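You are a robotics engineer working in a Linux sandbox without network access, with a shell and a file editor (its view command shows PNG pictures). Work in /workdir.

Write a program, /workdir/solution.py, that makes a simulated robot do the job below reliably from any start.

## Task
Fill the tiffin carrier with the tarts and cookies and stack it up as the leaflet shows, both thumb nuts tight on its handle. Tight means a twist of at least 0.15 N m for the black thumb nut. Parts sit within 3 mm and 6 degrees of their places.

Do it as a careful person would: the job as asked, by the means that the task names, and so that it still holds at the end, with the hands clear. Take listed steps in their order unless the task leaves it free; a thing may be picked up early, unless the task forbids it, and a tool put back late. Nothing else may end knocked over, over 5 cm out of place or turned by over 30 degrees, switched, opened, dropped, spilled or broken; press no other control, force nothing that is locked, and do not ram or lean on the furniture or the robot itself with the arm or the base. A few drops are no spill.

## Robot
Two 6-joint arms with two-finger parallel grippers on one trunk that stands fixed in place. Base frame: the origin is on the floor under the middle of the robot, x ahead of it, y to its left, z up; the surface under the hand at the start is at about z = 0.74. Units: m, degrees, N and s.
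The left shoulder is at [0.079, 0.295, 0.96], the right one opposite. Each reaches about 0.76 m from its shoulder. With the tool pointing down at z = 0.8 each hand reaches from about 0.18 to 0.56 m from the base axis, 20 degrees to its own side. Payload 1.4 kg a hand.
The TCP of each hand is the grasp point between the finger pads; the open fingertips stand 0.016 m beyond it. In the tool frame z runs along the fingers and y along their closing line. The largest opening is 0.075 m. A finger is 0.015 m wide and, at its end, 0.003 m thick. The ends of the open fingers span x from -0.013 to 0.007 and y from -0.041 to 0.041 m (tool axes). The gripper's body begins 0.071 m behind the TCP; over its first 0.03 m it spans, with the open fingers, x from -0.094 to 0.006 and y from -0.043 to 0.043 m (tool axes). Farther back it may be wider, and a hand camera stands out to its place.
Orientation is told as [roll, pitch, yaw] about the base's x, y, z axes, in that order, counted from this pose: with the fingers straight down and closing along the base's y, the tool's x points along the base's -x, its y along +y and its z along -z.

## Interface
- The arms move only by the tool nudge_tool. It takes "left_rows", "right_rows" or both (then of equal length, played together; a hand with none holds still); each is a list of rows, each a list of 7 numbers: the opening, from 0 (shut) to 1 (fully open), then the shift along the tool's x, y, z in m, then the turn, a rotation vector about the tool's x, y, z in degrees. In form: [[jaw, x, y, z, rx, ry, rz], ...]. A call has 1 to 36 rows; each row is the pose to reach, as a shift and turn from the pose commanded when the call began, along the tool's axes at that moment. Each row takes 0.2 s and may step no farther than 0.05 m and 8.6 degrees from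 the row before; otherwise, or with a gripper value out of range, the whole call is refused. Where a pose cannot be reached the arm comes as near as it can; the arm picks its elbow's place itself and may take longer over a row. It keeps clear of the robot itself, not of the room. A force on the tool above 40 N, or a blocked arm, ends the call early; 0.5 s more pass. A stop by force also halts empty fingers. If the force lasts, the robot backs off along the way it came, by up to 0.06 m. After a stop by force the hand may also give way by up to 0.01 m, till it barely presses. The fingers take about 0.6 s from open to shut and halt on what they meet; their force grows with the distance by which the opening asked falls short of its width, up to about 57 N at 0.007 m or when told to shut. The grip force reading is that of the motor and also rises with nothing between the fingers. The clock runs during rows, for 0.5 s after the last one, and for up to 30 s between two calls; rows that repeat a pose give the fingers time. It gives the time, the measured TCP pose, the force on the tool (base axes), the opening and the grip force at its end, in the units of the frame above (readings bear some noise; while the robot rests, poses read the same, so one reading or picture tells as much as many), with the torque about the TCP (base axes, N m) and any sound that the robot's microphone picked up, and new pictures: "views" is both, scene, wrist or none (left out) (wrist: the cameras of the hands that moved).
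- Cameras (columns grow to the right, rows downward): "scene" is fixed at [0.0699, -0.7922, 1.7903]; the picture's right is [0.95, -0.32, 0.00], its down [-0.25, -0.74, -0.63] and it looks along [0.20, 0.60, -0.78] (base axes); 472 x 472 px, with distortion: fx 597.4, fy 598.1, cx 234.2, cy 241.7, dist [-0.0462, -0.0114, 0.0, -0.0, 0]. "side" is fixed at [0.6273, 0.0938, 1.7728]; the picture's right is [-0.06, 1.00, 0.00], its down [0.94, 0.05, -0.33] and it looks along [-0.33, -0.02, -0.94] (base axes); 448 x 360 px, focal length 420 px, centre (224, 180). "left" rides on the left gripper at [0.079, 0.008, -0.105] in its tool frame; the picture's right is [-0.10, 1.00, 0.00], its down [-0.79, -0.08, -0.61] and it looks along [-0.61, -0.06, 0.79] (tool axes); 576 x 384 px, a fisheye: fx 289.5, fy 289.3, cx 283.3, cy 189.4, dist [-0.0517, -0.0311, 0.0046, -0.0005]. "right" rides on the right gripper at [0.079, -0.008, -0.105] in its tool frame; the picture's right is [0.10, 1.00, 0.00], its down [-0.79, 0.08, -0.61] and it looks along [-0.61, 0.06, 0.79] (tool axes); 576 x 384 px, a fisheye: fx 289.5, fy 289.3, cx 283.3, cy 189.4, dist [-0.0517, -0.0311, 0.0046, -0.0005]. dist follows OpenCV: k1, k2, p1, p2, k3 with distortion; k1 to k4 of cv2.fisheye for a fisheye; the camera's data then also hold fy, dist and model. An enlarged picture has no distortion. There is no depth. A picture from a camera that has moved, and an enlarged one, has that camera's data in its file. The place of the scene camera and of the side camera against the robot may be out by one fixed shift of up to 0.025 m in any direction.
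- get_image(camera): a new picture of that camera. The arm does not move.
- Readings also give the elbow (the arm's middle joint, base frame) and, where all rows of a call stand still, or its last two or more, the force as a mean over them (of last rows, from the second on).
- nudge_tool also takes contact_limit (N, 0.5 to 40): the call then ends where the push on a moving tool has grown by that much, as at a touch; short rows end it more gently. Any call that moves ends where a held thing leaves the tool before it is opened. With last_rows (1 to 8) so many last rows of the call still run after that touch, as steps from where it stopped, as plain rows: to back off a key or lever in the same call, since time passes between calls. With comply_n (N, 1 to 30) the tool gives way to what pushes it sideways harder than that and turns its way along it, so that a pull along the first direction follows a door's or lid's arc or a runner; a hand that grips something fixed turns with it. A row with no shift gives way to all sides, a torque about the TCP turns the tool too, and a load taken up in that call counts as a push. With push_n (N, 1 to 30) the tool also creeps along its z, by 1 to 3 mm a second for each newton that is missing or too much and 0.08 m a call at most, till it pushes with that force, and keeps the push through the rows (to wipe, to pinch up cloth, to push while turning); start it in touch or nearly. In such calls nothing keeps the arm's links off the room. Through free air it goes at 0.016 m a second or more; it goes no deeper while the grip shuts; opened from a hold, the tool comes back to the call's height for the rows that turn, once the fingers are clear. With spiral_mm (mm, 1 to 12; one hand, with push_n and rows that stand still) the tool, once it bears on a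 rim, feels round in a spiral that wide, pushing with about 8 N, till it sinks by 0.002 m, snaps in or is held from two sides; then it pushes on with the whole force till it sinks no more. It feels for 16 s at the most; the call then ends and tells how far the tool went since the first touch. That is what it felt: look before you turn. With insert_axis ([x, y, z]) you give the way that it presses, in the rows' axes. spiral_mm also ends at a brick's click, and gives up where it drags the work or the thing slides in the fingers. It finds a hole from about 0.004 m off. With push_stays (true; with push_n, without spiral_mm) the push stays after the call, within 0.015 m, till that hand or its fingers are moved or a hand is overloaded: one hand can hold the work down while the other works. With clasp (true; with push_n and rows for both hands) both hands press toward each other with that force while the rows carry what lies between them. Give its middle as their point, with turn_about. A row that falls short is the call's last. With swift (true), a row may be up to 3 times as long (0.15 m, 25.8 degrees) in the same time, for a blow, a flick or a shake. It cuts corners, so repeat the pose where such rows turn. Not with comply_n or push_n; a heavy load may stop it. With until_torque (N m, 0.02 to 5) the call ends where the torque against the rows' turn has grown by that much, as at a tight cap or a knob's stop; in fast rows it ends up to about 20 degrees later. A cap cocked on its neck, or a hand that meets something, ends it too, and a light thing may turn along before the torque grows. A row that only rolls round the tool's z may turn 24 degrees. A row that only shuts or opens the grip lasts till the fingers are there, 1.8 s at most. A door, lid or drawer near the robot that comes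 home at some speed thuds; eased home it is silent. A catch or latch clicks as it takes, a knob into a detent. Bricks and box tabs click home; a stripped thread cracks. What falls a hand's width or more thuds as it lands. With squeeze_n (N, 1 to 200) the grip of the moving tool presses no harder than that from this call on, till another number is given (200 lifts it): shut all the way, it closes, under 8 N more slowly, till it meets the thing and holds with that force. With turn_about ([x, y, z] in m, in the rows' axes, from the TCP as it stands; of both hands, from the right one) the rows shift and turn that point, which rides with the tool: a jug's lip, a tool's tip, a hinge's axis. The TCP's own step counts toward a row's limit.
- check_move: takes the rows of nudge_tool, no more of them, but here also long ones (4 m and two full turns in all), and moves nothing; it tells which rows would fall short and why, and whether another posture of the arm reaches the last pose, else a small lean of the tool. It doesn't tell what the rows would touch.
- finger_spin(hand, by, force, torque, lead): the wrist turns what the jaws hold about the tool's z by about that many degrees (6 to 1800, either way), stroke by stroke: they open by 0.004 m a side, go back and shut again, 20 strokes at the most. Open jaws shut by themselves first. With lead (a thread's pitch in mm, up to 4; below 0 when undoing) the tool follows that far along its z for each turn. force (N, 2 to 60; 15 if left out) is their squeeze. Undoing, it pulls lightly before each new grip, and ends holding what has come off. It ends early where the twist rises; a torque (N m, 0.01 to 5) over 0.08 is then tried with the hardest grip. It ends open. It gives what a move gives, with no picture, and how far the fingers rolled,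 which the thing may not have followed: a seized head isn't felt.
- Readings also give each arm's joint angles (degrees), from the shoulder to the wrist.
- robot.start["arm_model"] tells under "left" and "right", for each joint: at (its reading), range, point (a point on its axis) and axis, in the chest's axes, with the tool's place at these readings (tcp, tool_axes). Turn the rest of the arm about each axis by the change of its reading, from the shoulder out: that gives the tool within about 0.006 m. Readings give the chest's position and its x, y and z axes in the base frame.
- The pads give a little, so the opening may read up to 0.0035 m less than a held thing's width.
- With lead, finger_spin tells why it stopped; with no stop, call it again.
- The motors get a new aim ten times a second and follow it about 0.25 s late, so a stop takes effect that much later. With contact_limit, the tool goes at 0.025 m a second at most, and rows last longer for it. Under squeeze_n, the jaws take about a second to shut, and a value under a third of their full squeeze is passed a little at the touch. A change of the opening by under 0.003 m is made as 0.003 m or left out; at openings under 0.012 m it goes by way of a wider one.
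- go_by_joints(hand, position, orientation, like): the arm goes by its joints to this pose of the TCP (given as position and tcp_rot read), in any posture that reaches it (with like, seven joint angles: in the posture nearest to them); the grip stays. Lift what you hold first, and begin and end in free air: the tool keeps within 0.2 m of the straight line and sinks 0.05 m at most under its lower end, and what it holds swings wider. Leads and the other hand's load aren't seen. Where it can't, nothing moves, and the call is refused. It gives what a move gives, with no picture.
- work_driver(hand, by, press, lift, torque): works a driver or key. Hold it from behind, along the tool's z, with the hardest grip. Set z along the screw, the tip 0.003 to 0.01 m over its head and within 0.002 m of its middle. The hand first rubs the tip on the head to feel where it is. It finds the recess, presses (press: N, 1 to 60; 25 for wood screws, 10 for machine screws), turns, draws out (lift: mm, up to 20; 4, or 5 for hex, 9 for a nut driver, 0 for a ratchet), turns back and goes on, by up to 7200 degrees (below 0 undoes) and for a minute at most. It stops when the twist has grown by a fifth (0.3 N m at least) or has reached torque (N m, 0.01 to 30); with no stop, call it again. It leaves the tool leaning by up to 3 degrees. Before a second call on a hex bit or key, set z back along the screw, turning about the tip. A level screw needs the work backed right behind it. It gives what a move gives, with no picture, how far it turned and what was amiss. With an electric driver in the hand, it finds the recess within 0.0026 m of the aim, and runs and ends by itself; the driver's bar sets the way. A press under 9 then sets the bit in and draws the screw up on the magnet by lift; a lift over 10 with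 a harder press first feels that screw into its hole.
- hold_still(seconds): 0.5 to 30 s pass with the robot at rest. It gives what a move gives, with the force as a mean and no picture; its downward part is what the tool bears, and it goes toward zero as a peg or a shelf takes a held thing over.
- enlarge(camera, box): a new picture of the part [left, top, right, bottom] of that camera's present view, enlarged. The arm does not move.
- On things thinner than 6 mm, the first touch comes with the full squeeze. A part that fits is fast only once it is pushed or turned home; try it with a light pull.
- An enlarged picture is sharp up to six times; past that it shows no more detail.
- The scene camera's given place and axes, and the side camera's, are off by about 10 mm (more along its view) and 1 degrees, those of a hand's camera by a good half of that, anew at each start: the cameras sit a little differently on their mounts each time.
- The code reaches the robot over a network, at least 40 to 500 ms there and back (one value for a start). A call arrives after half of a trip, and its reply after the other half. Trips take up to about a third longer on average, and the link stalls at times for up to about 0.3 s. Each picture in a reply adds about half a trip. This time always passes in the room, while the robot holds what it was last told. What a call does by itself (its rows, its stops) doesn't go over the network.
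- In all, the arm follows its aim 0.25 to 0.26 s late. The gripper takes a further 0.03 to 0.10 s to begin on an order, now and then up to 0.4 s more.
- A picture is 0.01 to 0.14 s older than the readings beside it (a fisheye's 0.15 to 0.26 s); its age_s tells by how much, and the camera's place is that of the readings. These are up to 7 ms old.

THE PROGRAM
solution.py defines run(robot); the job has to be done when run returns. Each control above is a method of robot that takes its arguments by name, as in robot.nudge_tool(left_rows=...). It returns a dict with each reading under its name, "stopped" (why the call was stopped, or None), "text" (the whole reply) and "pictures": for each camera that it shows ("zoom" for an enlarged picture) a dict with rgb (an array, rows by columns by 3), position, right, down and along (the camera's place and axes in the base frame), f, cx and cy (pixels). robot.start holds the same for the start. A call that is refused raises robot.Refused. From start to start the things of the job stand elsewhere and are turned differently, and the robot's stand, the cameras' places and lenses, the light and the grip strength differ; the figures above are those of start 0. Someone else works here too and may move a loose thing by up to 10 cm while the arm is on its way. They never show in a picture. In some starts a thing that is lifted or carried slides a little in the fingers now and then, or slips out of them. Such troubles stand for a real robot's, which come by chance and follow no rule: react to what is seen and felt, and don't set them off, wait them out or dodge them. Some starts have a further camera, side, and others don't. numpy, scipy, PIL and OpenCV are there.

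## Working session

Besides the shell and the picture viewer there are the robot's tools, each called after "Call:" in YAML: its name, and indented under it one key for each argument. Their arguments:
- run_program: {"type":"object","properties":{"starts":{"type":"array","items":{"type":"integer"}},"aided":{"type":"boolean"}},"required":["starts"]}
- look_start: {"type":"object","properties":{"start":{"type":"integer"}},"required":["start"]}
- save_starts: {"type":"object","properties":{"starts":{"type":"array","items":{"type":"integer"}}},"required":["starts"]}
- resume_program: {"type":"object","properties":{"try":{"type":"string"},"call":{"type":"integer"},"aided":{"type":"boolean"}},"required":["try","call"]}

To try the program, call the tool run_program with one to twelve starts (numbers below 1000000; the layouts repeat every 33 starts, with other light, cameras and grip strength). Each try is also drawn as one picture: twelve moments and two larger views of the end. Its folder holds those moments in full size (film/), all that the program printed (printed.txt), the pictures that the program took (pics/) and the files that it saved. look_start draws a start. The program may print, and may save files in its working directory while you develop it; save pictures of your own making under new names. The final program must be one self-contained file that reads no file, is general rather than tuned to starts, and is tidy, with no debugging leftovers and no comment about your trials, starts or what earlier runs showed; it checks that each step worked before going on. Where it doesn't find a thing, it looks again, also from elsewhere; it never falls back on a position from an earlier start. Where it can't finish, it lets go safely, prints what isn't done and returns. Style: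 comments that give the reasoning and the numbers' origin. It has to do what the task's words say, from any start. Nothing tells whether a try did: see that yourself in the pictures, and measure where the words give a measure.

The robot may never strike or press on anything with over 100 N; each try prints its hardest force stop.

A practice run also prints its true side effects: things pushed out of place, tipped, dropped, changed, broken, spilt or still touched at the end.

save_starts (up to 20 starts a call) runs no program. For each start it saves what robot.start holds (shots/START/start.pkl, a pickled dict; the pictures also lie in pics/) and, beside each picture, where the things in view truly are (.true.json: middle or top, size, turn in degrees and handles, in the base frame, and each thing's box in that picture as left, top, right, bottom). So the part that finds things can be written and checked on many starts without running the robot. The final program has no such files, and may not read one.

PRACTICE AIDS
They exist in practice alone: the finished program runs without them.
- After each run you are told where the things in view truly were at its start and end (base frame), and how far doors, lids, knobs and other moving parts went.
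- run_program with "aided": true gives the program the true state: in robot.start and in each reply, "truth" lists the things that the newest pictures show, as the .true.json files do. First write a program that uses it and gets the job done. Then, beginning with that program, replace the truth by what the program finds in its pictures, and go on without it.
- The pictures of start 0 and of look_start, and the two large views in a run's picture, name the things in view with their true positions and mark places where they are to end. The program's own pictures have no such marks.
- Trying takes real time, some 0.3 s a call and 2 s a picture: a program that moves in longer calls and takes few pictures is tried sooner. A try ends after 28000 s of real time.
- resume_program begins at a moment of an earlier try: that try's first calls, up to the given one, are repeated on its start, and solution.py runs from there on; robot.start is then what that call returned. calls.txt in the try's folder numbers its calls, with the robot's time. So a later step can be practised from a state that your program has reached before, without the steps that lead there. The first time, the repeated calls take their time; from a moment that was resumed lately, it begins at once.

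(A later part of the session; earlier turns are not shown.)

Call:
run_program:
  starts: [180,186,190,194,195,172,189,174,175,166,176,197]

```text
start 180: the program ran to its end; ended at 3597 s after 1649 calls; force stops 0; side effects: none; picture: runs/055_start180/film.png
truly, at the start (base frame, m): tiffin carrier base middle [0.503, 0.059, 0.803], turned -92.0 degrees; green tiffin tier middle [0.321, 0.389, 0.755], turned -112.0 degrees; baked pineapple tart middle [0.608, -0.004, 0.751], turned 67.0 degrees; baked pineapple tart middle [0.346, -0.333, 0.751], turned 142.0 degrees; baked pineapple tart middle [0.52, -0.222, 0.759], turned -43.0 degrees; baked pineapple tart middle [0.633, -0.16, 0.751], turned -148.0 degrees; yellow tiffin tier middle [0.346, 0.209, 0.755], turned 1.0 degrees; chocolate tart middle [0.627, -0.246, 0.751], turned 128.0 degrees; chocolate tart middle [0.263, -0.176, 0.751], turned -159.0 degrees; chocolate tart middle [0.622, -0.084, 0.751], turned 137.0 degrees; chocolate tart middle [0.259, 0.018, 0.751], turned -96.0 degrees; pink tiffin tier middle [0.498, 0.354, 0.755], turned 2.0 degrees; cashew cookie middle [0.31, 0.016, 0.751], turned 21.0 degrees; cashew cookie middle [0.438, -0.219, 0.759], turned 9.0 degrees; cashew cookie middle [0.385, -0.122, 0.759], turned 118.0 degrees; cashew cookie middle [0.564, -0.094, 0.751], turned -171.0 degrees
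truly, at the end (base frame, m): tiffin carrier base middle [0.405, 0.033, 0.803], turned -104.0 degrees; green tiffin tier middle [0.405, 0.033, 0.763], turned -104.0 degrees; baked pineapple tart middle [0.421, 0.006, 0.763], turned -7.0 degrees; baked pineapple tart middle [0.39, 0.06, 0.763], turned -71.0 degrees; baked pineapple tart middle [0.378, 0.015, 0.763], turned 17.0 degrees; baked pineapple tart middle [0.432, 0.049, 0.763], turned -117.0 degrees; yellow tiffin tier middle [0.405, 0.033, 0.793], turned 76.0 degrees; chocolate tart middle [0.432, 0.048, 0.793], turned -169.0 degrees; chocolate tart middle [0.389, 0.06, 0.793], turned 59.0 degrees; chocolate tart middle [0.379, 0.016, 0.793], turned -145.0 degrees; pink tiffin tier middle [0.405, 0.032, 0.823], turned -104.0 degrees; cashew cookie middle [0.39, 0.058, 0.822], turned 80.0 degrees; blue tiffin lid middle [0.404, 0.03, 0.852], turned -71.0 degrees; tiffin handle middle [0.405, 0.032, 0.875], turned -104.0 degrees; black thumb nut middle [0.389, -0.031, 0.86], turned -169.0 degrees; black thumb nut middle [0.421, 0.097, 0.86], turned -110.0 degrees
775 Setback with the pink tier: the pink slipped in the fingers.
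1127 Setback with the lid: the lid does not sit in its place.
1649 The carrier is filled and stacked, and both nuts are tight.

start 186: the program ran to its end; ended at 2432 s after 1020 calls; force stops 0; side effects: none; picture: runs/055_start186/film.png
truly, at the start (base frame, m): tiffin carrier base middle [0.526, 0.065, 0.803], turned -91.0 degrees; green tiffin tier middle [0.316, 0.345, 0.755], turned -3.0 degrees; baked pineapple tart middle [0.334, -0.333, 0.751], turned -158.0 degrees; baked pineapple tart middle [0.593, -0.11, 0.751], turned 174.0 degrees; baked pineapple tart middle [0.624, 0.071, 0.751], turned -115.0 degrees; baked pineapple tart middle [0.455, 0.204, 0.751], turned -137.0 degrees; yellow tiffin tier middle [0.302, 0.207, 0.755], turned -2.0 degrees; chocolate tart middle [0.265, -0.303, 0.751], turned 15.0 degrees; chocolate tart middle [0.269, -0.068, 0.751], turned 98.0 degrees; chocolate tart middle [0.447, -0.244, 0.759], turned -31.0 degrees; chocolate tart middle [0.521, -0.206, 0.759], turned 136.0 degrees; pink tiffin tier middle [0.528, 0.363, 0.755], turned -2.0 degrees; cashew cookie middle [0.239, 0.081, 0.751], turned 106.0 degrees; cashew cookie middle [0.314, 0.005, 0.751], turned 1.0 degrees; cashew cookie middle [0.318, 0.089, 0.751], turned -134.0 degrees; cashew cookie middle [0.259, -0.161, 0.751], turned -105.0 degrees
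truly, at the end (base frame, m): tiffin carrier base middle [0.471, 0.03, 0.803], turned -103.0 degrees; green tiffin tier middle [0.47, 0.03, 0.763], turned -103.0 degrees; baked pineapple tart middle [0.485, 0.004, 0.763], turned -169.0 degrees; yellow tiffin tier middle [0.472, 0.031, 0.796], turned -103.0 degrees; chocolate tart middle [0.436, 0.017, 0.792], turned -115.0 degrees; chocolate tart middle [0.45, 0.053, 0.792], turned 73.0 degrees; chocolate tart middle [0.447, -0.244, 0.759], turned -31.0 degrees; chocolate tart middle [0.369, 0.127, 0.751], turned 135.0 degrees; pink tiffin tier middle [0.528, 0.363, 0.755], turned -2.0 degrees; cashew cookie middle [0.239, 0.081, 0.751], turned 106.0 degrees; cashew cookie middle [0.314, 0.005, 0.751], turned 1.0 degrees; cashew cookie middle [0.318, 0.089, 0.751], turned -134.0 degrees; cashew cookie middle [0.259, -0.161, 0.751], turned -105.0 degrees; blue tiffin lid middle [0.575, 0.225, 0.754], turned 1.0 degrees; tiffin handle middle [0.385, 0.082, 0.769], turned 31.0 degrees; black thumb nut middle [0.369, 0.035, 0.749], turned 34.0 degrees
178 Setback with the four pineapple pastries: the pineapple is not at its place.
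498 Setback with the four chocolate pastries: the chocolate slipped in the fingers.
573 Setback with the four chocolate pastries: the fingers did not close on the chocolate.
641 Setback with the four chocolate pastries: the right hand fell short of its goal.
750 Setback with the four chocolate pastries: the carrier is not at its place.
827 Setback with the four chocolate pastries: the chocolate slipped in the fingers.
892 Setback with the four chocolate pastries: the right hand fell short of its goal.
952 Setback with the four chocolate pastries: the right hand fell short of its goal.
1016 Setback with the four chocolate pastries: the chocolate slipped in the fingers.
1020 Not done: the four chocolate pastries, the pink tier, the four cashew pastries, the lid, the handle, putting on the nuts, tightening the nuts.

start 190: the program ran to its end; ended at 2883 s after 1453 calls; force stops 0; side effects: none; picture: runs/055_start190/film.png
truly, at the start (base frame, m): tiffin carrier base middle [0.438, 0.004, 0.803], turned -98.0 degrees; green tiffin tier middle [0.269, 0.302, 0.755], turned 7.0 degrees; baked pineapple tart middle [0.554, 0.033, 0.751], turned -145.0 degrees; baked pineapple tart middle [0.227, -0.011, 0.751], turned 167.0 degrees; baked pineapple tart middle [0.287, -0.383, 0.751], turned 28.0 degrees; baked pineapple tart middle [0.468, -0.177, 0.759], turned 158.0 degrees; yellow tiffin tier middle [0.269, 0.156, 0.755], turned 8.0 degrees; chocolate tart middle [0.53, -0.138, 0.751], turned 61.0 degrees; chocolate tart middle [0.253, -0.18, 0.759], turned 139.0 degrees; chocolate tart middle [0.537, -0.061, 0.751], turned 92.0 degrees; chocolate tart middle [0.368, -0.358, 0.751], turned -124.0 degrees; pink tiffin tier middle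 [0.632, 0.299, 0.755], turned 95.0 degrees; cashew cookie middle [0.532, -0.19, 0.751], turned 89.0 degrees; cashew cookie middle [0.344, -0.278, 0.759], turned 23.0 degrees; cashew cookie middle [0.516, -0.248, 0.751], turned -69.0 degrees; cashew cookie middle [0.211, -0.272, 0.751], turned 13.0 degrees
truly, at the end (base frame, m): tiffin carrier base middle [0.441, 0.007, 0.803], turned -95.0 degrees; green tiffin tier middle [0.441, 0.006, 0.763], turned 85.0 degrees; baked pineapple tart middle [0.459, -0.018, 0.763], turned 161.0 degrees; baked pineapple tart middle [0.466, 0.028, 0.763], turned 117.0 degrees; yellow tiffin tier middle [0.44, 0.006, 0.793], turned -95.0 degrees; chocolate tart middle [0.464, 0.025, 0.793], turned 82.0 degrees; chocolate tart middle [0.42, 0.031, 0.793], turned 176.0 degrees; chocolate tart middle [0.416, -0.014, 0.793], turned 74.0 degrees; chocolate tart middle [0.458, -0.018, 0.793], turned -134.0 degrees; pink tiffin tier middle [0.44, 0.006, 0.823], turned 85.0 degrees; cashew cookie middle [0.419, 0.03, 0.822], turned -154.0 degrees; cashew cookie middle [0.416, -0.013, 0.822], turned 77.0 degrees; cashew cookie middle [0.464, 0.028, 0.822], turned -28.0 degrees; cashew cookie middle [0.459, -0.017, 0.822], turned 178.0 degrees; blue tiffin lid middle [0.44, 0.006, 0.852], turned -95.0 degrees; tiffin handle middle [0.44, 0.006, 0.875], turned -95.0 degrees
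558 Setback with the pink tier: the pink is not at its place.
1453 The carrier is filled and stacked, and both nuts are tight.

start 194: the program ran to its end; ended at 3394 s after 1483 calls; force stops 0; side effects: none; picture: runs/055_start194/film.png
truly, at the start (base frame, m): tiffin carrier base middle [0.443, 0.006, 0.803], turned 9.0 degrees; green tiffin tier middle [0.26, 0.335, 0.755], turned -131.0 degrees; baked pineapple tart middle [0.278, -0.048, 0.751], turned -53.0 degrees; baked pineapple tart middle [0.589, -0.173, 0.751], turned -79.0 degrees; baked pineapple tart middle [0.303, -0.409, 0.751], turned 168.0 degrees; baked pineapple tart middle [0.194, -0.092, 0.751], turned -151.0 degrees; yellow tiffin tier middle [0.28, 0.169, 0.755], turned 0.0 degrees; chocolate tart middle [0.409, -0.194, 0.759], turned 90.0 degrees; chocolate tart middle [0.35, -0.118, 0.759], turned 81.0 degrees; chocolate tart middle [0.213, -0.177, 0.751], turned 151.0 degrees; chocolate tart middle [0.472, -0.13, 0.759], turned -161.0 degrees; pink tiffin tier middle [0.445, 0.299, 0.755], turned -1.0 degrees; cashew cookie middle [0.358, -0.256, 0.759], turned -107.0 degrees; cashew cookie middle [0.538, -0.23, 0.751], turned 48.0 degrees; cashew cookie middle [0.451, -0.256, 0.759], turned 3.0 degrees; cashew cookie middle [0.359, -0.361, 0.751], turned 119.0 degrees
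truly, at the end (base frame, m): tiffin carrier base middle [0.434, 0.016, 0.803], turned 97.0 degrees; green tiffin tier middle [0.434, 0.016, 0.763], turned 97.0 degrees; baked pineapple tart middle [0.458, -0.004, 0.763], turned -167.0 degrees; baked pineapple tart middle [0.454, 0.041, 0.763], turned -11.0 degrees; baked pineapple tart middle [0.41, 0.036, 0.763], turned 9.0 degrees; baked pineapple tart middle [0.415, -0.009, 0.763], turned -100.0 degrees; yellow tiffin tier middle [0.434, 0.016, 0.793], turned -83.0 degrees; chocolate tart middle [0.414, -0.01, 0.793], turned 126.0 degrees; chocolate tart middle [0.41, 0.035, 0.793], turned 162.0 degrees; chocolate tart middle [0.458, -0.003, 0.793], turned -141.0 degrees; chocolate tart middle [0.454, 0.041, 0.793], turned -112.0 degrees; pink tiffin tier middle [0.434, 0.015, 0.823], turned -83.0 degrees; cashew cookie middle [0.415, -0.009, 0.822], turned -23.0 degrees; cashew cookie middle [0.453, 0.042, 0.822], turned 98.0 degrees; cashew cookie middle [0.458, -0.005, 0.822], turned 8.0 degrees; cashew cookie middle [0.41, 0.035, 0.822], turned -73.0 degrees
117 Setback with the four pineapple pastries: the pineapple is not at its place.
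685 Setback with the four cashew pastries: the cashew slipped in the fingers.
1483 The carrier is filled and stacked, and both nuts are tight.

start 195: the program ran to its end; ended at 3305 s after 1597 calls; force stops 0; side effects: none; picture: runs/055_start195/film.png
truly, at the start (base frame, m): tiffin carrier base middle [0.449, 0.083, 0.803], turned -86.0 degrees; green tiffin tier middle [0.287, 0.427, 0.755], turned 136.0 degrees; baked pineapple tart middle [0.219, -0.004, 0.751], turned -32.0 degrees; baked pineapple tart middle [0.383, -0.044, 0.759], turned 97.0 degrees; baked pineapple tart middle [0.645, -0.073, 0.751], turned -142.0 degrees; baked pineapple tart middle [0.322, -0.312, 0.751], turned -140.0 degrees; yellow tiffin tier middle [0.285, 0.251, 0.755], turned 7.0 degrees; chocolate tart middle [0.314, -0.161, 0.759], turned 124.0 degrees; chocolate tart middle [0.409, -0.097, 0.759], turned 76.0 degrees; chocolate tart middle [0.574, 0.108, 0.751], turned 5.0 degrees; chocolate tart middle [0.277, 0.059, 0.751], turned -37.0 degrees; pink tiffin tier middle [0.513, 0.429, 0.755], turned -75.0 degrees; cashew cookie middle [0.329, -0.046, 0.759], turned -170.0 degrees; cashew cookie middle [0.263, -0.243, 0.751], turned 3.0 degrees; cashew cookie middle [0.545, -0.012, 0.751], turned 123.0 degrees; cashew cookie middle [0.587, -0.21, 0.751], turned -92.0 degrees
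truly, at the end (base frame, m): tiffin carrier base middle [0.453, 0.086, 0.803], turned -83.0 degrees; green tiffin tier middle [0.453, 0.085, 0.763], turned 97.0 degrees; baked pineapple tart middle [0.433, 0.061, 0.763], turned 67.0 degrees; baked pineapple tart middle [0.428, 0.104, 0.763], turned 135.0 degrees; baked pineapple tart middle [0.477, 0.066, 0.763], turned -92.0 degrees; baked pineapple tart middle [0.473, 0.11, 0.763], turned -56.0 degrees; yellow tiffin tier middle [0.453, 0.085, 0.793], turned 97.0 degrees; chocolate tart middle [0.435, 0.059, 0.793], turned 117.0 degrees; chocolate tart middle [0.473, 0.11, 0.793], turned 159.0 degrees; chocolate tart middle [0.43, 0.105, 0.793], turned 39.0 degrees; chocolate tart middle [0.476, 0.066, 0.793], turned 28.0 degrees; pink tiffin tier middle [0.454, 0.086, 0.823], turned -83.0 degrees; cashew cookie middle [0.472, 0.109, 0.822], turned -73.0 degrees; cashew cookie middle [0.478, 0.068, 0.822], turned 41.0 degrees; cashew cookie middle [0.429, 0.107, 0.822], turned 112.0 degrees; cashew cookie middle [0.433, 0.062, 0.822], turned -41.0 degrees
389 Setback with the four chocolate pastries: the chocolate is not at its place.
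1110 Setback with putting on the nuts: the nut would not go onto the rods.
1597 The carrier is filled and stacked, and both nuts are tight.

start 172: the program ran to its end; ended at 4036 s after 1616 calls; force stops 0; side effects: none; picture: runs/055_start172/film.png
truly, at the start (base frame, m): tiffin carrier base middle [0.44, 0.06, 0.803], turned -82.0 degrees; green tiffin tier middle [0.282, 0.414, 0.755], turned 165.0 degrees; baked pineapple tart middle [0.57, -0.091, 0.751], turned -86.0 degrees; baked pineapple tart middle [0.4, -0.236, 0.759], turned 155.0 degrees; baked pineapple tart middle [0.3, -0.296, 0.751], turned 126.0 degrees; baked pineapple tart middle [0.538, -0.194, 0.751], turned -49.0 degrees; yellow tiffin tier middle [0.3, 0.25, 0.755], turned -93.0 degrees; chocolate tart middle [0.446, -0.047, 0.754], turned 179.0 degrees; chocolate tart middle [0.273, 0.082, 0.751], turned -103.0 degrees; chocolate tart middle [0.286, 0.002, 0.751], turned 65.0 degrees; chocolate tart middle [0.549, 0.102, 0.751], turned 90.0 degrees; pink tiffin tier middle [0.512, 0.38, 0.755], turned -41.0 degrees; cashew cookie middle [0.279, -0.154, 0.759], turned 9.0 degrees; cashew cookie middle [0.476, -0.143, 0.759], turned -155.0 degrees; cashew cookie middle [0.225, -0.291, 0.751], turned -87.0 degrees; cashew cookie middle [0.211, -0.103, 0.751], turned -120.0 degrees
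truly, at the end (base frame, m): tiffin carrier base middle [0.442, 0.065, 0.803], turned -79.0 degrees; green tiffin tier middle [0.442, 0.065, 0.763], turned 101.0 degrees; baked pineapple tart middle [0.417, 0.083, 0.763], turned 54.0 degrees; baked pineapple tart middle [0.467, 0.046, 0.763], turned -114.0 degrees; baked pineapple tart middle [0.459, 0.09, 0.763], turned -9.0 degrees; yellow tiffin tier middle [0.441, 0.065, 0.793], turned -79.0 degrees; chocolate tart middle [0.459, 0.09, 0.793], turned -123.0 degrees; chocolate tart middle [0.424, 0.04, 0.793], turned -158.0 degrees; chocolate tart middle [0.414, 0.083, 0.793], turned 76.0 degrees; chocolate tart middle [0.465, 0.047, 0.793], turned 102.0 degrees; pink tiffin tier middle [0.441, 0.065, 0.823], turned -79.0 degrees; cashew cookie middle [0.466, 0.047, 0.822], turned 41.0 degrees; cashew cookie middle [0.46, 0.092, 0.822], turned -127.0 degrees; cashew cookie middle [0.414, 0.082, 0.822], turned -170.0 degrees; cashew cookie middle [0.423, 0.04, 0.822], turned 8.0 degrees; blue tiffin lid middle [0.442, 0.064, 0.852], turned -79.0 degrees
571 Setback with the four chocolate pastries: the chocolate slipped in the fingers.
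1616 The carrier is filled and stacked, and both nuts are tight.

start 189: the program ran to its end; ended at 2620 s after 1217 calls; force stops 0; side effects: none; picture: runs/055_start189/film.png
truly, at the start (base frame, m): tiffin carrier base middle [0.468, 0.001, 0.803], turned -92.0 degrees; green tiffin tier middle [0.336, 0.327, 0.755], turned -54.0 degrees; baked pineapple tart middle [0.339, -0.212, 0.759], turned 89.0 degrees; baked pineapple tart middle [0.564, -0.146, 0.751], turned 16.0 degrees; baked pineapple tart middle [0.569, 0.016, 0.751], turned 49.0 degrees; baked pineapple tart middle [0.502, -0.231, 0.759], turned 12.0 degrees; yellow tiffin tier middle [0.352, 0.152, 0.755], turned 2.0 degrees; chocolate tart middle [0.389, -0.193, 0.759], turned -141.0 degrees; chocolate tart middle [0.388, -0.275, 0.759], turned -41.0 degrees; chocolate tart middle [0.403, -0.123, 0.759], turned 84.0 degrees; chocolate tart middle [0.289, -0.133, 0.754], turned 129.0 degrees; pink tiffin tier middle [0.588, 0.35, 0.755], turned -172.0 degrees; cashew cookie middle [0.33, -0.334, 0.751], turned -160.0 degrees; cashew cookie middle [0.621, -0.169, 0.751], turned -29.0 degrees; cashew cookie middle [0.278, -0.198, 0.751], turned 117.0 degrees; cashew cookie middle [0.631, -0.246, 0.751], turned -119.0 degrees
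truly, at the end (base frame, m): tiffin carrier base middle [0.47, 0.004, 0.803], turned -90.0 degrees; green tiffin tier middle [0.471, 0.004, 0.763], turned -90.0 degrees; baked pineapple tart middle [0.448, -0.019, 0.763], turned 165.0 degrees; baked pineapple tart middle [0.492, 0.024, 0.763], turned 45.0 degrees; baked pineapple tart middle [0.494, -0.02, 0.763], turned 4.0 degrees; baked pineapple tart middle [0.448, 0.026, 0.763], turned -49.0 degrees; yellow tiffin tier middle [0.47, 0.003, 0.793], turned -90.0 degrees; chocolate tart middle [0.448, -0.019, 0.793], turned -62.0 degrees; chocolate tart middle [0.448, 0.025, 0.793], turned 100.0 degrees; chocolate tart middle [0.492, -0.019, 0.793], turned -168.0 degrees; pink tiffin tier middle [0.471, 0.003, 0.823], turned 90.0 degrees; cashew cookie middle [0.448, -0.02, 0.822], turned -117.0 degrees; cashew cookie middle [0.448, 0.026, 0.822], turned -57.0 degrees; cashew cookie middle [0.493, -0.02, 0.822], turned -135.0 degrees; cashew cookie middle [0.493, 0.025, 0.822], turned -73.0 degrees; blue tiffin lid middle [0.47, 0.003, 0.852], turned -90.0 degrees
1217 The carrier is filled and stacked, and both nuts are tight.

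start 174: the program ran to its end; ended at 3119 s after 1379 calls; force stops 0; side effects: none; picture: runs/055_start174/film.png
truly, at the start (base frame, m): tiffin carrier base middle [0.484, 0.088, 0.803], turned -92.0 degrees; green tiffin tier middle [0.286, 0.452, 0.755], turned -94.0 degrees; baked pineapple tart middle [0.272, 0.103, 0.751], turned 95.0 degrees; baked pineapple tart middle [0.306, -0.098, 0.759], turned 165.0 degrees; baked pineapple tart middle [0.262, -0.021, 0.751], turned 73.0 degrees; baked pineapple tart middle [0.679, -0.085, 0.751], turned -130.0 degrees; yellow tiffin tier middle [0.356, 0.251, 0.755], turned -5.0 degrees; chocolate tart middle [0.444, -0.068, 0.759], turned -83.0 degrees; chocolate tart middle [0.373, -0.145, 0.759], turned 175.0 degrees; chocolate tart middle [0.319, -0.017, 0.759], turned 85.0 degrees; chocolate tart middle [0.263, -0.169, 0.751], turned 26.0 degrees; pink tiffin tier middle [0.489, 0.401, 0.755], turned -180.0 degrees; cashew cookie middle [0.242, -0.098, 0.751], turned -51.0 degrees; cashew cookie middle [0.603, -0.13, 0.751], turned -169.0 degrees; cashew cookie middle [0.323, -0.262, 0.751], turned 37.0 degrees; cashew cookie middle [0.615, -0.063, 0.751], turned 124.0 degrees
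truly, at the end (base frame, m): tiffin carrier base middle [0.382, 0.099, 0.803], turned -83.0 degrees; green tiffin tier middle [0.382, 0.099, 0.763], turned -83.0 degrees; baked pineapple tart middle [0.406, 0.079, 0.763], turned 146.0 degrees; baked pineapple tart middle [0.359, 0.119, 0.763], turned 154.0 degrees; baked pineapple tart middle [0.401, 0.123, 0.763], turned -93.0 degrees; yellow tiffin tier middle [0.382, 0.098, 0.793], turned 97.0 degrees; chocolate tart middle [0.401, 0.123, 0.793], turned -93.0 degrees; chocolate tart middle [0.405, 0.08, 0.793], turned 109.0 degrees; chocolate tart middle [0.358, 0.118, 0.793], turned 62.0 degrees; pink tiffin tier middle [0.382, 0.098, 0.823], turned 97.0 degrees; cashew cookie middle [0.405, 0.079, 0.822], turned -16.0 degrees; cashew cookie middle [0.401, 0.123, 0.822], turned -134.0 degrees; cashew cookie middle [0.362, 0.073, 0.822], turned 44.0 degrees; cashew cookie middle [0.357, 0.117, 0.822], turned -141.0 degrees; blue tiffin lid middle [0.381, 0.099, 0.852], turned -83.0 degrees; tiffin handle middle [0.381, 0.099, 0.875], turned -83.0 degrees
1379 The carrier is filled and stacked, and both nuts are tight.

start 175: the program ran to its end; ended at 3415 s after 1465 calls; force stops 0; side effects: none; picture: runs/055_start175/film.png
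truly, at the start (base frame, m): tiffin carrier base middle [0.519, -0.015, 0.803], turned -103.0 degrees; green tiffin tier middle [0.361, 0.31, 0.755], turned -96.0 degrees; baked pineapple tart middle [0.558, -0.187, 0.759], turned -118.0 degrees; baked pineapple tart middle [0.587, -0.294, 0.759], turned -65.0 degrees; baked pineapple tart middle [0.63, -0.063, 0.751], turned -143.0 degrees; baked pineapple tart middle [0.679, 0.03, 0.751], turned -154.0 degrees; yellow tiffin tier middle [0.385, 0.149, 0.755], turned 1.0 degrees; chocolate tart middle [0.48, -0.351, 0.751], turned -6.0 degrees; chocolate tart middle [0.312, -0.078, 0.751], turned -162.0 degrees; chocolate tart middle [0.431, -0.145, 0.759], turned -172.0 degrees; chocolate tart middle [0.426, -0.338, 0.751], turned 159.0 degrees; pink tiffin tier middle [0.619, 0.324, 0.755], turned -59.0 degrees; cashew cookie middle [0.355, -0.403, 0.751], turned 160.0 degrees; cashew cookie middle [0.683, -0.148, 0.751], turned 74.0 degrees; cashew cookie middle [0.307, -0.131, 0.751], turned 98.0 degrees; cashew cookie middle [0.667, -0.211, 0.751], turned -153.0 degrees
truly, at the end (base frame, m): tiffin carrier base middle [0.46, 0.006, 0.803], turned -88.0 degrees; green tiffin tier middle [0.46, 0.006, 0.763], turned -88.0 degrees; baked pineapple tart middle [0.439, 0.027, 0.763], turned 101.0 degrees; baked pineapple tart middle [0.482, 0.028, 0.763], turned -113.0 degrees; baked pineapple tart middle [0.484, -0.017, 0.763], turned -105.0 degrees; yellow tiffin tier middle [0.46, 0.006, 0.793], turned 92.0 degrees; chocolate tart middle [0.438, 0.026, 0.793], turned 82.0 degrees; chocolate tart middle [0.439, -0.017, 0.793], turned -162.0 degrees; chocolate tart middle [0.481, 0.028, 0.793], turned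 -136.0 degrees; pink tiffin tier middle [0.46, 0.005, 0.823], turned -88.0 degrees; cashew cookie middle [0.439, -0.018, 0.822], turned -153.0 degrees; cashew cookie middle [0.484, -0.016, 0.822], turned 43.0 degrees; cashew cookie middle [0.439, 0.026, 0.822], turned 115.0 degrees; cashew cookie middle [0.482, 0.027, 0.822], turned -90.0 degrees; blue tiffin lid middle [0.46, 0.005, 0.852], turned -88.0 degrees; tiffin handle middle [0.46, 0.005, 0.875], turned -88.0 degrees
54 Setback with setting the base ready: the handle slipped in the fingers.
1465 The carrier is filled and stacked, and both nuts are tight.

start 166: the program ran to its end; ended at 2583 s after 1204 calls; force stops 0; side effects: none; picture: runs/055_start166/film.png
truly, at the start (base frame, m): tiffin carrier base middle [0.414, 0.1, 0.803], turned -95.0 degrees; green tiffin tier middle [0.261, 0.447, 0.755], turned 89.0 degrees; baked pineapple tart middle [0.625, -0.089, 0.751], turned 69.0 degrees; baked pineapple tart middle [0.548, 0.031, 0.751], turned 16.0 degrees; baked pineapple tart middle [0.539, -0.036, 0.751], turned -165.0 degrees; baked pineapple tart middle [0.454, -0.167, 0.759], turned 131.0 degrees; yellow tiffin tier middle [0.304, 0.275, 0.755], turned 6.0 degrees; chocolate tart middle [0.199, -0.117, 0.751], turned 159.0 degrees; chocolate tart middle [0.348, -0.245, 0.751], turned -47.0 degrees; chocolate tart middle [0.347, -0.036, 0.759], turned -97.0 degrees; chocolate tart middle [0.557, -0.178, 0.751], turned 80.0 degrees; pink tiffin tier middle [0.498, 0.415, 0.755], turned -2.0 degrees; cashew cookie middle [0.341, -0.159, 0.759], turned -115.0 degrees; cashew cookie middle [0.445, -0.017, 0.759], turned 178.0 degrees; cashew cookie middle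 [0.23, -0.247, 0.751], turned -28.0 degrees; cashew cookie middle [0.275, -0.132, 0.759], turned -56.0 degrees
truly, at the end (base frame, m): tiffin carrier base middle [0.414, 0.1, 0.803], turned -95.0 degrees; green tiffin tier middle [0.414, 0.101, 0.763], turned 84.0 degrees; baked pineapple tart middle [0.438, 0.119, 0.763], turned 122.0 degrees; baked pineapple tart middle [0.434, 0.077, 0.763], turned -3.0 degrees; baked pineapple tart middle [0.396, 0.126, 0.763], turned -33.0 degrees; baked pineapple tart middle [0.391, 0.079, 0.763], turned 156.0 degrees; yellow tiffin tier middle [0.414, 0.101, 0.793], turned 85.0 degrees; chocolate tart middle [0.394, 0.125, 0.793], turned 153.0 degrees; chocolate tart middle [0.389, 0.079, 0.793], turned -50.0 degrees; chocolate tart middle [0.434, 0.076, 0.793], turned -102.0 degrees; chocolate tart middle [0.439, 0.121, 0.793], turned 136.0 degrees; pink tiffin tier middle [0.414, 0.101, 0.823], turned -95.0 degrees; cashew cookie middle [0.439, 0.121, 0.823], turned -16.0 degrees; cashew cookie middle [0.394, 0.125, 0.823], turned -142.0 degrees; cashew cookie middle [0.391, 0.08, 0.823], turned 85.0 degrees; cashew cookie middle [0.434, 0.076, 0.823], turned -50.0 degrees
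903 Setback with the handle: the handle slipped in the fingers.
951 Setback with the handle: the handle does not sit in its place.
995 Setback with the handle: the handle does not sit in its place.
1032 Setback with the handle: the handle does not sit in its place.
1077 Setback with the handle: the handle does not sit in its place.
1122 Setback with the handle: the handle does not sit in its place.
1159 Setback with the handle: the handle does not sit in its place.
1203 Setback with the handle: the handle does not sit in its place.
1204 Not done: the handle, putting on the nuts, tightening the nuts.

start 176: the program ran to its end; ended at 2895 s after 1412 calls; force stops 0; side effects: none; picture: runs/055_start176/film.png
truly, at the start (base frame, m): tiffin carrier base middle [0.44, -0.05, 0.803], turned -90.0 degrees; green tiffin tier middle [0.281, 0.258, 0.755], turned -169.0 degrees; baked pineapple tart middle [0.559, -0.194, 0.751], turned -159.0 degrees; baked pineapple tart middle [0.215, -0.115, 0.751], turned 94.0 degrees; baked pineapple tart middle [0.365, -0.405, 0.751], turned -75.0 degrees; baked pineapple tart middle [0.566, -0.074, 0.751], turned -14.0 degrees; yellow tiffin tier middle [0.305, 0.114, 0.755], turned -4.0 degrees; chocolate tart middle [0.386, -0.185, 0.759], turned 69.0 degrees; chocolate tart middle [0.5, -0.17, 0.755], turned 72.0 degrees; chocolate tart middle [0.324, -0.122, 0.751], turned 28.0 degrees; chocolate tart middle [0.55, -0.263, 0.751], turned -96.0 degrees; pink tiffin tier middle [0.479, 0.262, 0.755], turned -5.0 degrees; cashew cookie middle [0.22, -0.198, 0.751], turned 121.0 degrees; cashew cookie middle [0.202, -0.282, 0.751], turned -113.0 degrees; cashew cookie middle [0.243, -0.399,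 0.751], turned 89.0 degrees; cashew cookie middle [0.298, -0.396, 0.751], turned 81.0 degrees
truly, at the end (base frame, m): tiffin carrier base middle [0.441, -0.048, 0.803], turned -86.0 degrees; green tiffin tier middle [0.441, -0.048, 0.763], turned -86.0 degrees; baked pineapple tart middle [0.461, -0.024, 0.763], turned -126.0 degrees; baked pineapple tart middle [0.42, -0.072, 0.763], turned -108.0 degrees; baked pineapple tart middle [0.464, -0.068, 0.763], turned -40.0 degrees; baked pineapple tart middle [0.418, -0.028, 0.763], turned 94.0 degrees; yellow tiffin tier middle [0.441, -0.048, 0.793], turned -86.0 degrees; chocolate tart middle [0.465, -0.07, 0.793], turned 59.0 degrees; chocolate tart middle [0.462, -0.024, 0.793], turned 120.0 degrees; chocolate tart middle [0.418, -0.028, 0.793], turned -65.0 degrees; chocolate tart middle [0.42, -0.072, 0.793], turned -46.0 degrees; pink tiffin tier middle [0.442, -0.049, 0.823], turned -86.0 degrees; cashew cookie middle [0.419, -0.073, 0.822], turned -146.0 degrees; cashew cookie middle [0.464, -0.07, 0.822], turned 70.0 degrees; cashew cookie middle [0.416, -0.028, 0.822], turned -58.0 degrees; cashew cookie middle [0.461, -0.026, 0.822], turned 173.0 degrees
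236 Setback with the four pineapple pastries: the pineapple slipped in the fingers.
1412 The carrier is filled and stacked, and both nuts are tight.

start 197: the program ran to its end; ended at 2800 s after 1290 calls; force stops 0; side effects: none; picture: runs/055_start197/film.png
truly, at the start (base frame, m): tiffin carrier base middle [0.462, -0.057, 0.803], turned -8.0 degrees; green tiffin tier middle [0.283, 0.338, 0.755], turned -180.0 degrees; baked pineapple tart middle [0.242, 0.011, 0.751], turned 106.0 degrees; baked pineapple tart middle [0.363, -0.316, 0.759], turned -4.0 degrees; baked pineapple tart middle [0.57, -0.158, 0.751], turned -101.0 degrees; baked pineapple tart middle [0.269, -0.097, 0.751], turned -142.0 degrees; yellow tiffin tier middle [0.287, 0.164, 0.755], turned -138.0 degrees; chocolate tart middle [0.508, -0.223, 0.751], turned 134.0 degrees; chocolate tart middle [0.217, -0.34, 0.751], turned -10.0 degrees; chocolate tart middle [0.185, -0.059, 0.751], turned -159.0 degrees; chocolate tart middle [0.328, -0.245, 0.759], turned -29.0 degrees; pink tiffin tier middle [0.552, 0.281, 0.755], turned -19.0 degrees; cashew cookie middle [0.439, -0.325, 0.759], turned -104.0 degrees; cashew cookie middle [0.194, -0.18, 0.751], turned 39.0 degrees; cashew cookie middle [0.274, -0.39, 0.751], turned 122.0 degrees; cashew cookie middle [0.516, -0.295, 0.751], turned 40.0 degrees
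truly, at the end (base frame, m): tiffin carrier base middle [0.431, -0.033, 0.803], turned -87.0 degrees; green tiffin tier middle [0.431, -0.034, 0.763], turned 93.0 degrees; baked pineapple tart middle [0.408, -0.014, 0.763], turned 168.0 degrees; baked pineapple tart middle [0.409, -0.057, 0.763], turned 148.0 degrees; baked pineapple tart middle [0.452, -0.01, 0.763], turned -69.0 degrees; baked pineapple tart middle [0.453, -0.054, 0.763], turned -108.0 degrees; yellow tiffin tier middle [0.431, -0.033, 0.793], turned 93.0 degrees; chocolate tart middle [0.409, -0.057, 0.793], turned -178.0 degrees; chocolate tart middle [0.453, -0.054, 0.793], turned 55.0 degrees; chocolate tart middle [0.407, -0.013, 0.793], turned 143.0 degrees; chocolate tart middle [0.451, -0.011, 0.793], turned -12.0 degrees; pink tiffin tier middle [0.431, -0.034, 0.823], turned -86.0 degrees; cashew cookie middle [0.411, -0.057, 0.822], turned -56.0 degrees; cashew cookie middle [0.454, -0.056, 0.822], turned 177.0 degrees; cashew cookie middle [0.408, -0.013, 0.822], turned -41.0 degrees; cashew cookie middle [0.451, -0.011, 0.822], turned 86.0 degrees
1290 The carrier is filled and stacked, and both nuts are tight.
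```

```bash
cd /workdir && awk '/===== stack \[.lid/{c++} c>=1' runs/055_start180/log.txt | grep -v "in hand\|fit cashew\|fit chocolate" | awk '/===== stack \[.handle/{exit} {print}' | cut -c1-170 | head -120
```

```text
===== stack ['lid'] 1078
 1078 pick lid at 536.0 212.0 740.0 lean 0 left cost 0.8 yaw -0 tilt 10 -> 401.8 21.3 843.9 lean 0 yaw -61 tilt 10
   1083 fit lid 0.49 d -0.6 -2.2 2.8 0.0 -0.1 2.1
   1085 fit lid 0.51 d -0.1 -0.3 0.2 -0.0 -0.2 2.9
   1087 grip 0.0 -> 18.8 F 54.8
   1089 fit lid 0.46 d 0.0 -0.2 -0.0 0.1 -1.3 0.6
   1093 fit base 0.67 d 0.6 0.0 -0.4 -0.2 0.1 0.2
   1093 fit lid 0.60 d -0.1 0.1 0.3 -0.3 0.2 1.3
   1098 fit base 0.48 d -0.0 -0.1 0.3 -0.4 -0.3 0.1
   1098 fit lid 0.60 d 0.0 -0.0 -0.0 -0.1 0.0 2.6
   1105 fit base 0.49 d 0.3 -0.1 0.2 -0.5 -0.2 -0.0
   1105 fit lid 0.61 d 0.0 -0.0 0.0 -0.0 0.0 3.1
      misses 0.7 3.2 2.6 0.9 -4.0 2.6
   1109 fit base 0.48 d 0.1 0.1 -0.2 -0.5 -0.2 -0.0
   1109 fit lid 0.61 d 0.0 0.0 0.0 0.0 -0.1 -2.8
      misses 1.5 -2.9 3.2 1.6 3.3 2.9
   1113 fit base 0.49 d -0.4 -0.0 0.2 -0.5 -0.2 0.0
   1113 fit lid 0.62 d -0.0 0.0 -0.0 -0.0 0.1 2.6
      misses 1.8 2.9 0.8 2.0 -3.1 0.8
   1116 fit base 0.50 d -0.3 -0.8 -0.1 -0.4 -0.3 -0.1
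   1116 fit lid 0.63 d 0.0 0.0 0.0 0.0 -0.1 -0.0
      misses 1.5 2.2 -4.8 1.7 -3.6 -4.2
   1119 fit base 0.50 d -0.1 0.1 -0.4 -0.4 -0.3 -0.0
   1119 fit lid 0.64 d -0.0 0.0 0.0 0.0 -0.0 -1.5
      misses 1.0 -0.9 -6.4 1.0 -3.4 -5.7
   1122 fit base 0.51 d -0.3 -0.9 0.5 -0.5 -0.4 0.0
   1122 fit lid 0.61 d 0.0 -0.0 0.0 -0.1 0.1 2.2
   1124 grip 27.6 -> 27.7 F 0.0
   1127 fit base 0.43 d 0.8 1.6 2.2 0.1 -0.1 0.3
   1127 fit base 0.46 d -0.0 -0.1 -0.6 -0.0 0.1 -0.0
   1127 fit lid 0.49 d -0.0 -0.3 -2.5 -2.7 1.6 0.3
Setback with the lid: the lid does not sit in its place.
===== recover [] 1127
 stock 403.7 20.8 75.0 handle 300.0 136.0 740.0 0.00; nut 304.0 82.0 740.0 0.02; nut 240.0 134.0 740.0 0.04; cashew 766.0 -542.0 740.0 0.25; cashew 608.0 500.0 740.0 0.75
   1172 fit base 0.54 d -3.4 -3.0 5.1 -0.4 -0.2 -1.2
   1172 fit base 0.50 d 0.2 1.0 -0.7 -0.1 -0.0 0.0
   1172 fit lid 0.59 d 0.0 -0.0 0.0 -0.1 0.1 0.2
```

View /workdir/runs/055_start180/film.png

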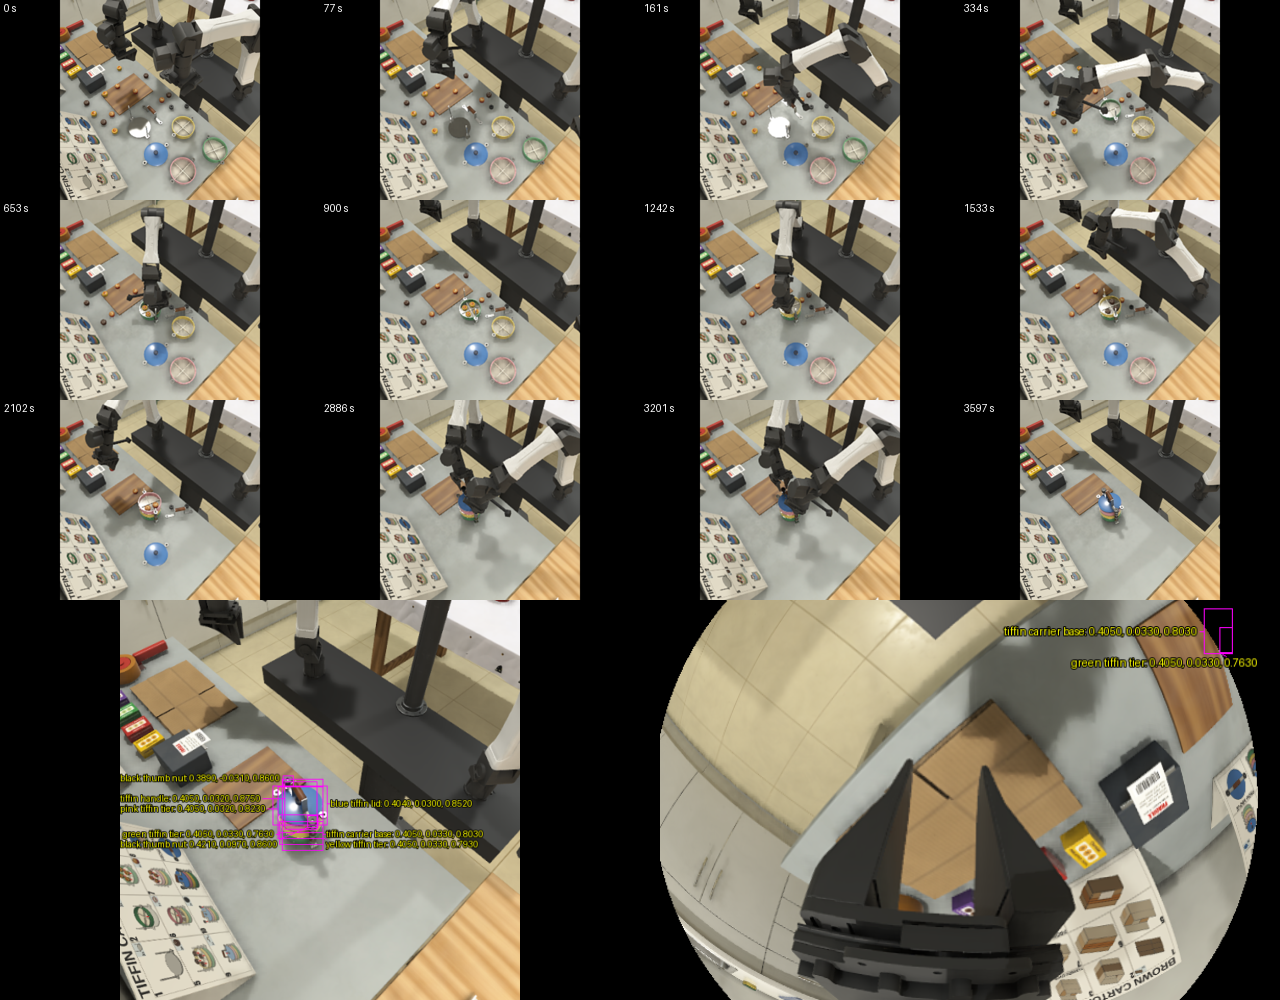

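```bash
cd /workdir && python dev/v.py 055_start180 1083,1089,1105,1172 2 0.9; grep "stock" runs/055_start180/log.txt | grep -o "lid [-0-9. ]*"; grep -n "lid" src/f_find.py | head -20
```

```text
(1036, 1036, 3)
lid 536.0 211.1 740.0 0.00
lid 536.0 212.0 740.0 0.00
31:TINTS = {"green": (-0.21, -0.18, -0.3), "yellow": (0.11, -0.39, -0.2), "pink": (0.28, 0.04, -0.1), "lid": (-0.28, 0.33, -0.1),
85:                slide = tuple(np.round(-out * radius * MM / CELL).astype(int))
86:                total += np.where(far, np.roll(levels[rim][0][k], slide, (0, 1)), np.roll(levels[foot][0][k], slide, (0, 1)))
87:                seen += np.roll(levels[rim][1], slide, (0, 1))
112:    """Where the tiers and the lid are: for each, the best outline of its size that has its hue all round."""
114:    for family, names, radius, height in (("tier", TIERS, 54.5, 22), ("disc", ["lid"], 42, 4)):
151:        rows.append((*xy, TABLE + (4 if name == "lid" else 30) * MM, 1 + list(TINTS).index(name)))
280:    slides = np.round(np.c_[np.cos(np.radians(yaws)), np.sin(np.radians(yaws))] * ROD_X / CELL).astype(int)
282:    for yaw, d in zip(yaws, slides):
315:    things = [standing(name, "lid" if name == "lid" else "tier", xy, views)[0]
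330:    solid = np.concatenate([t.balls() for t in (*things, *known)] + [np.zeros((1, 4))])
336:        alone = floor[cell_of(around)].mean() > 0.5 and (norm(solid[:, :2] - xy) - solid[:, 3]).min() > 8 * MM
```

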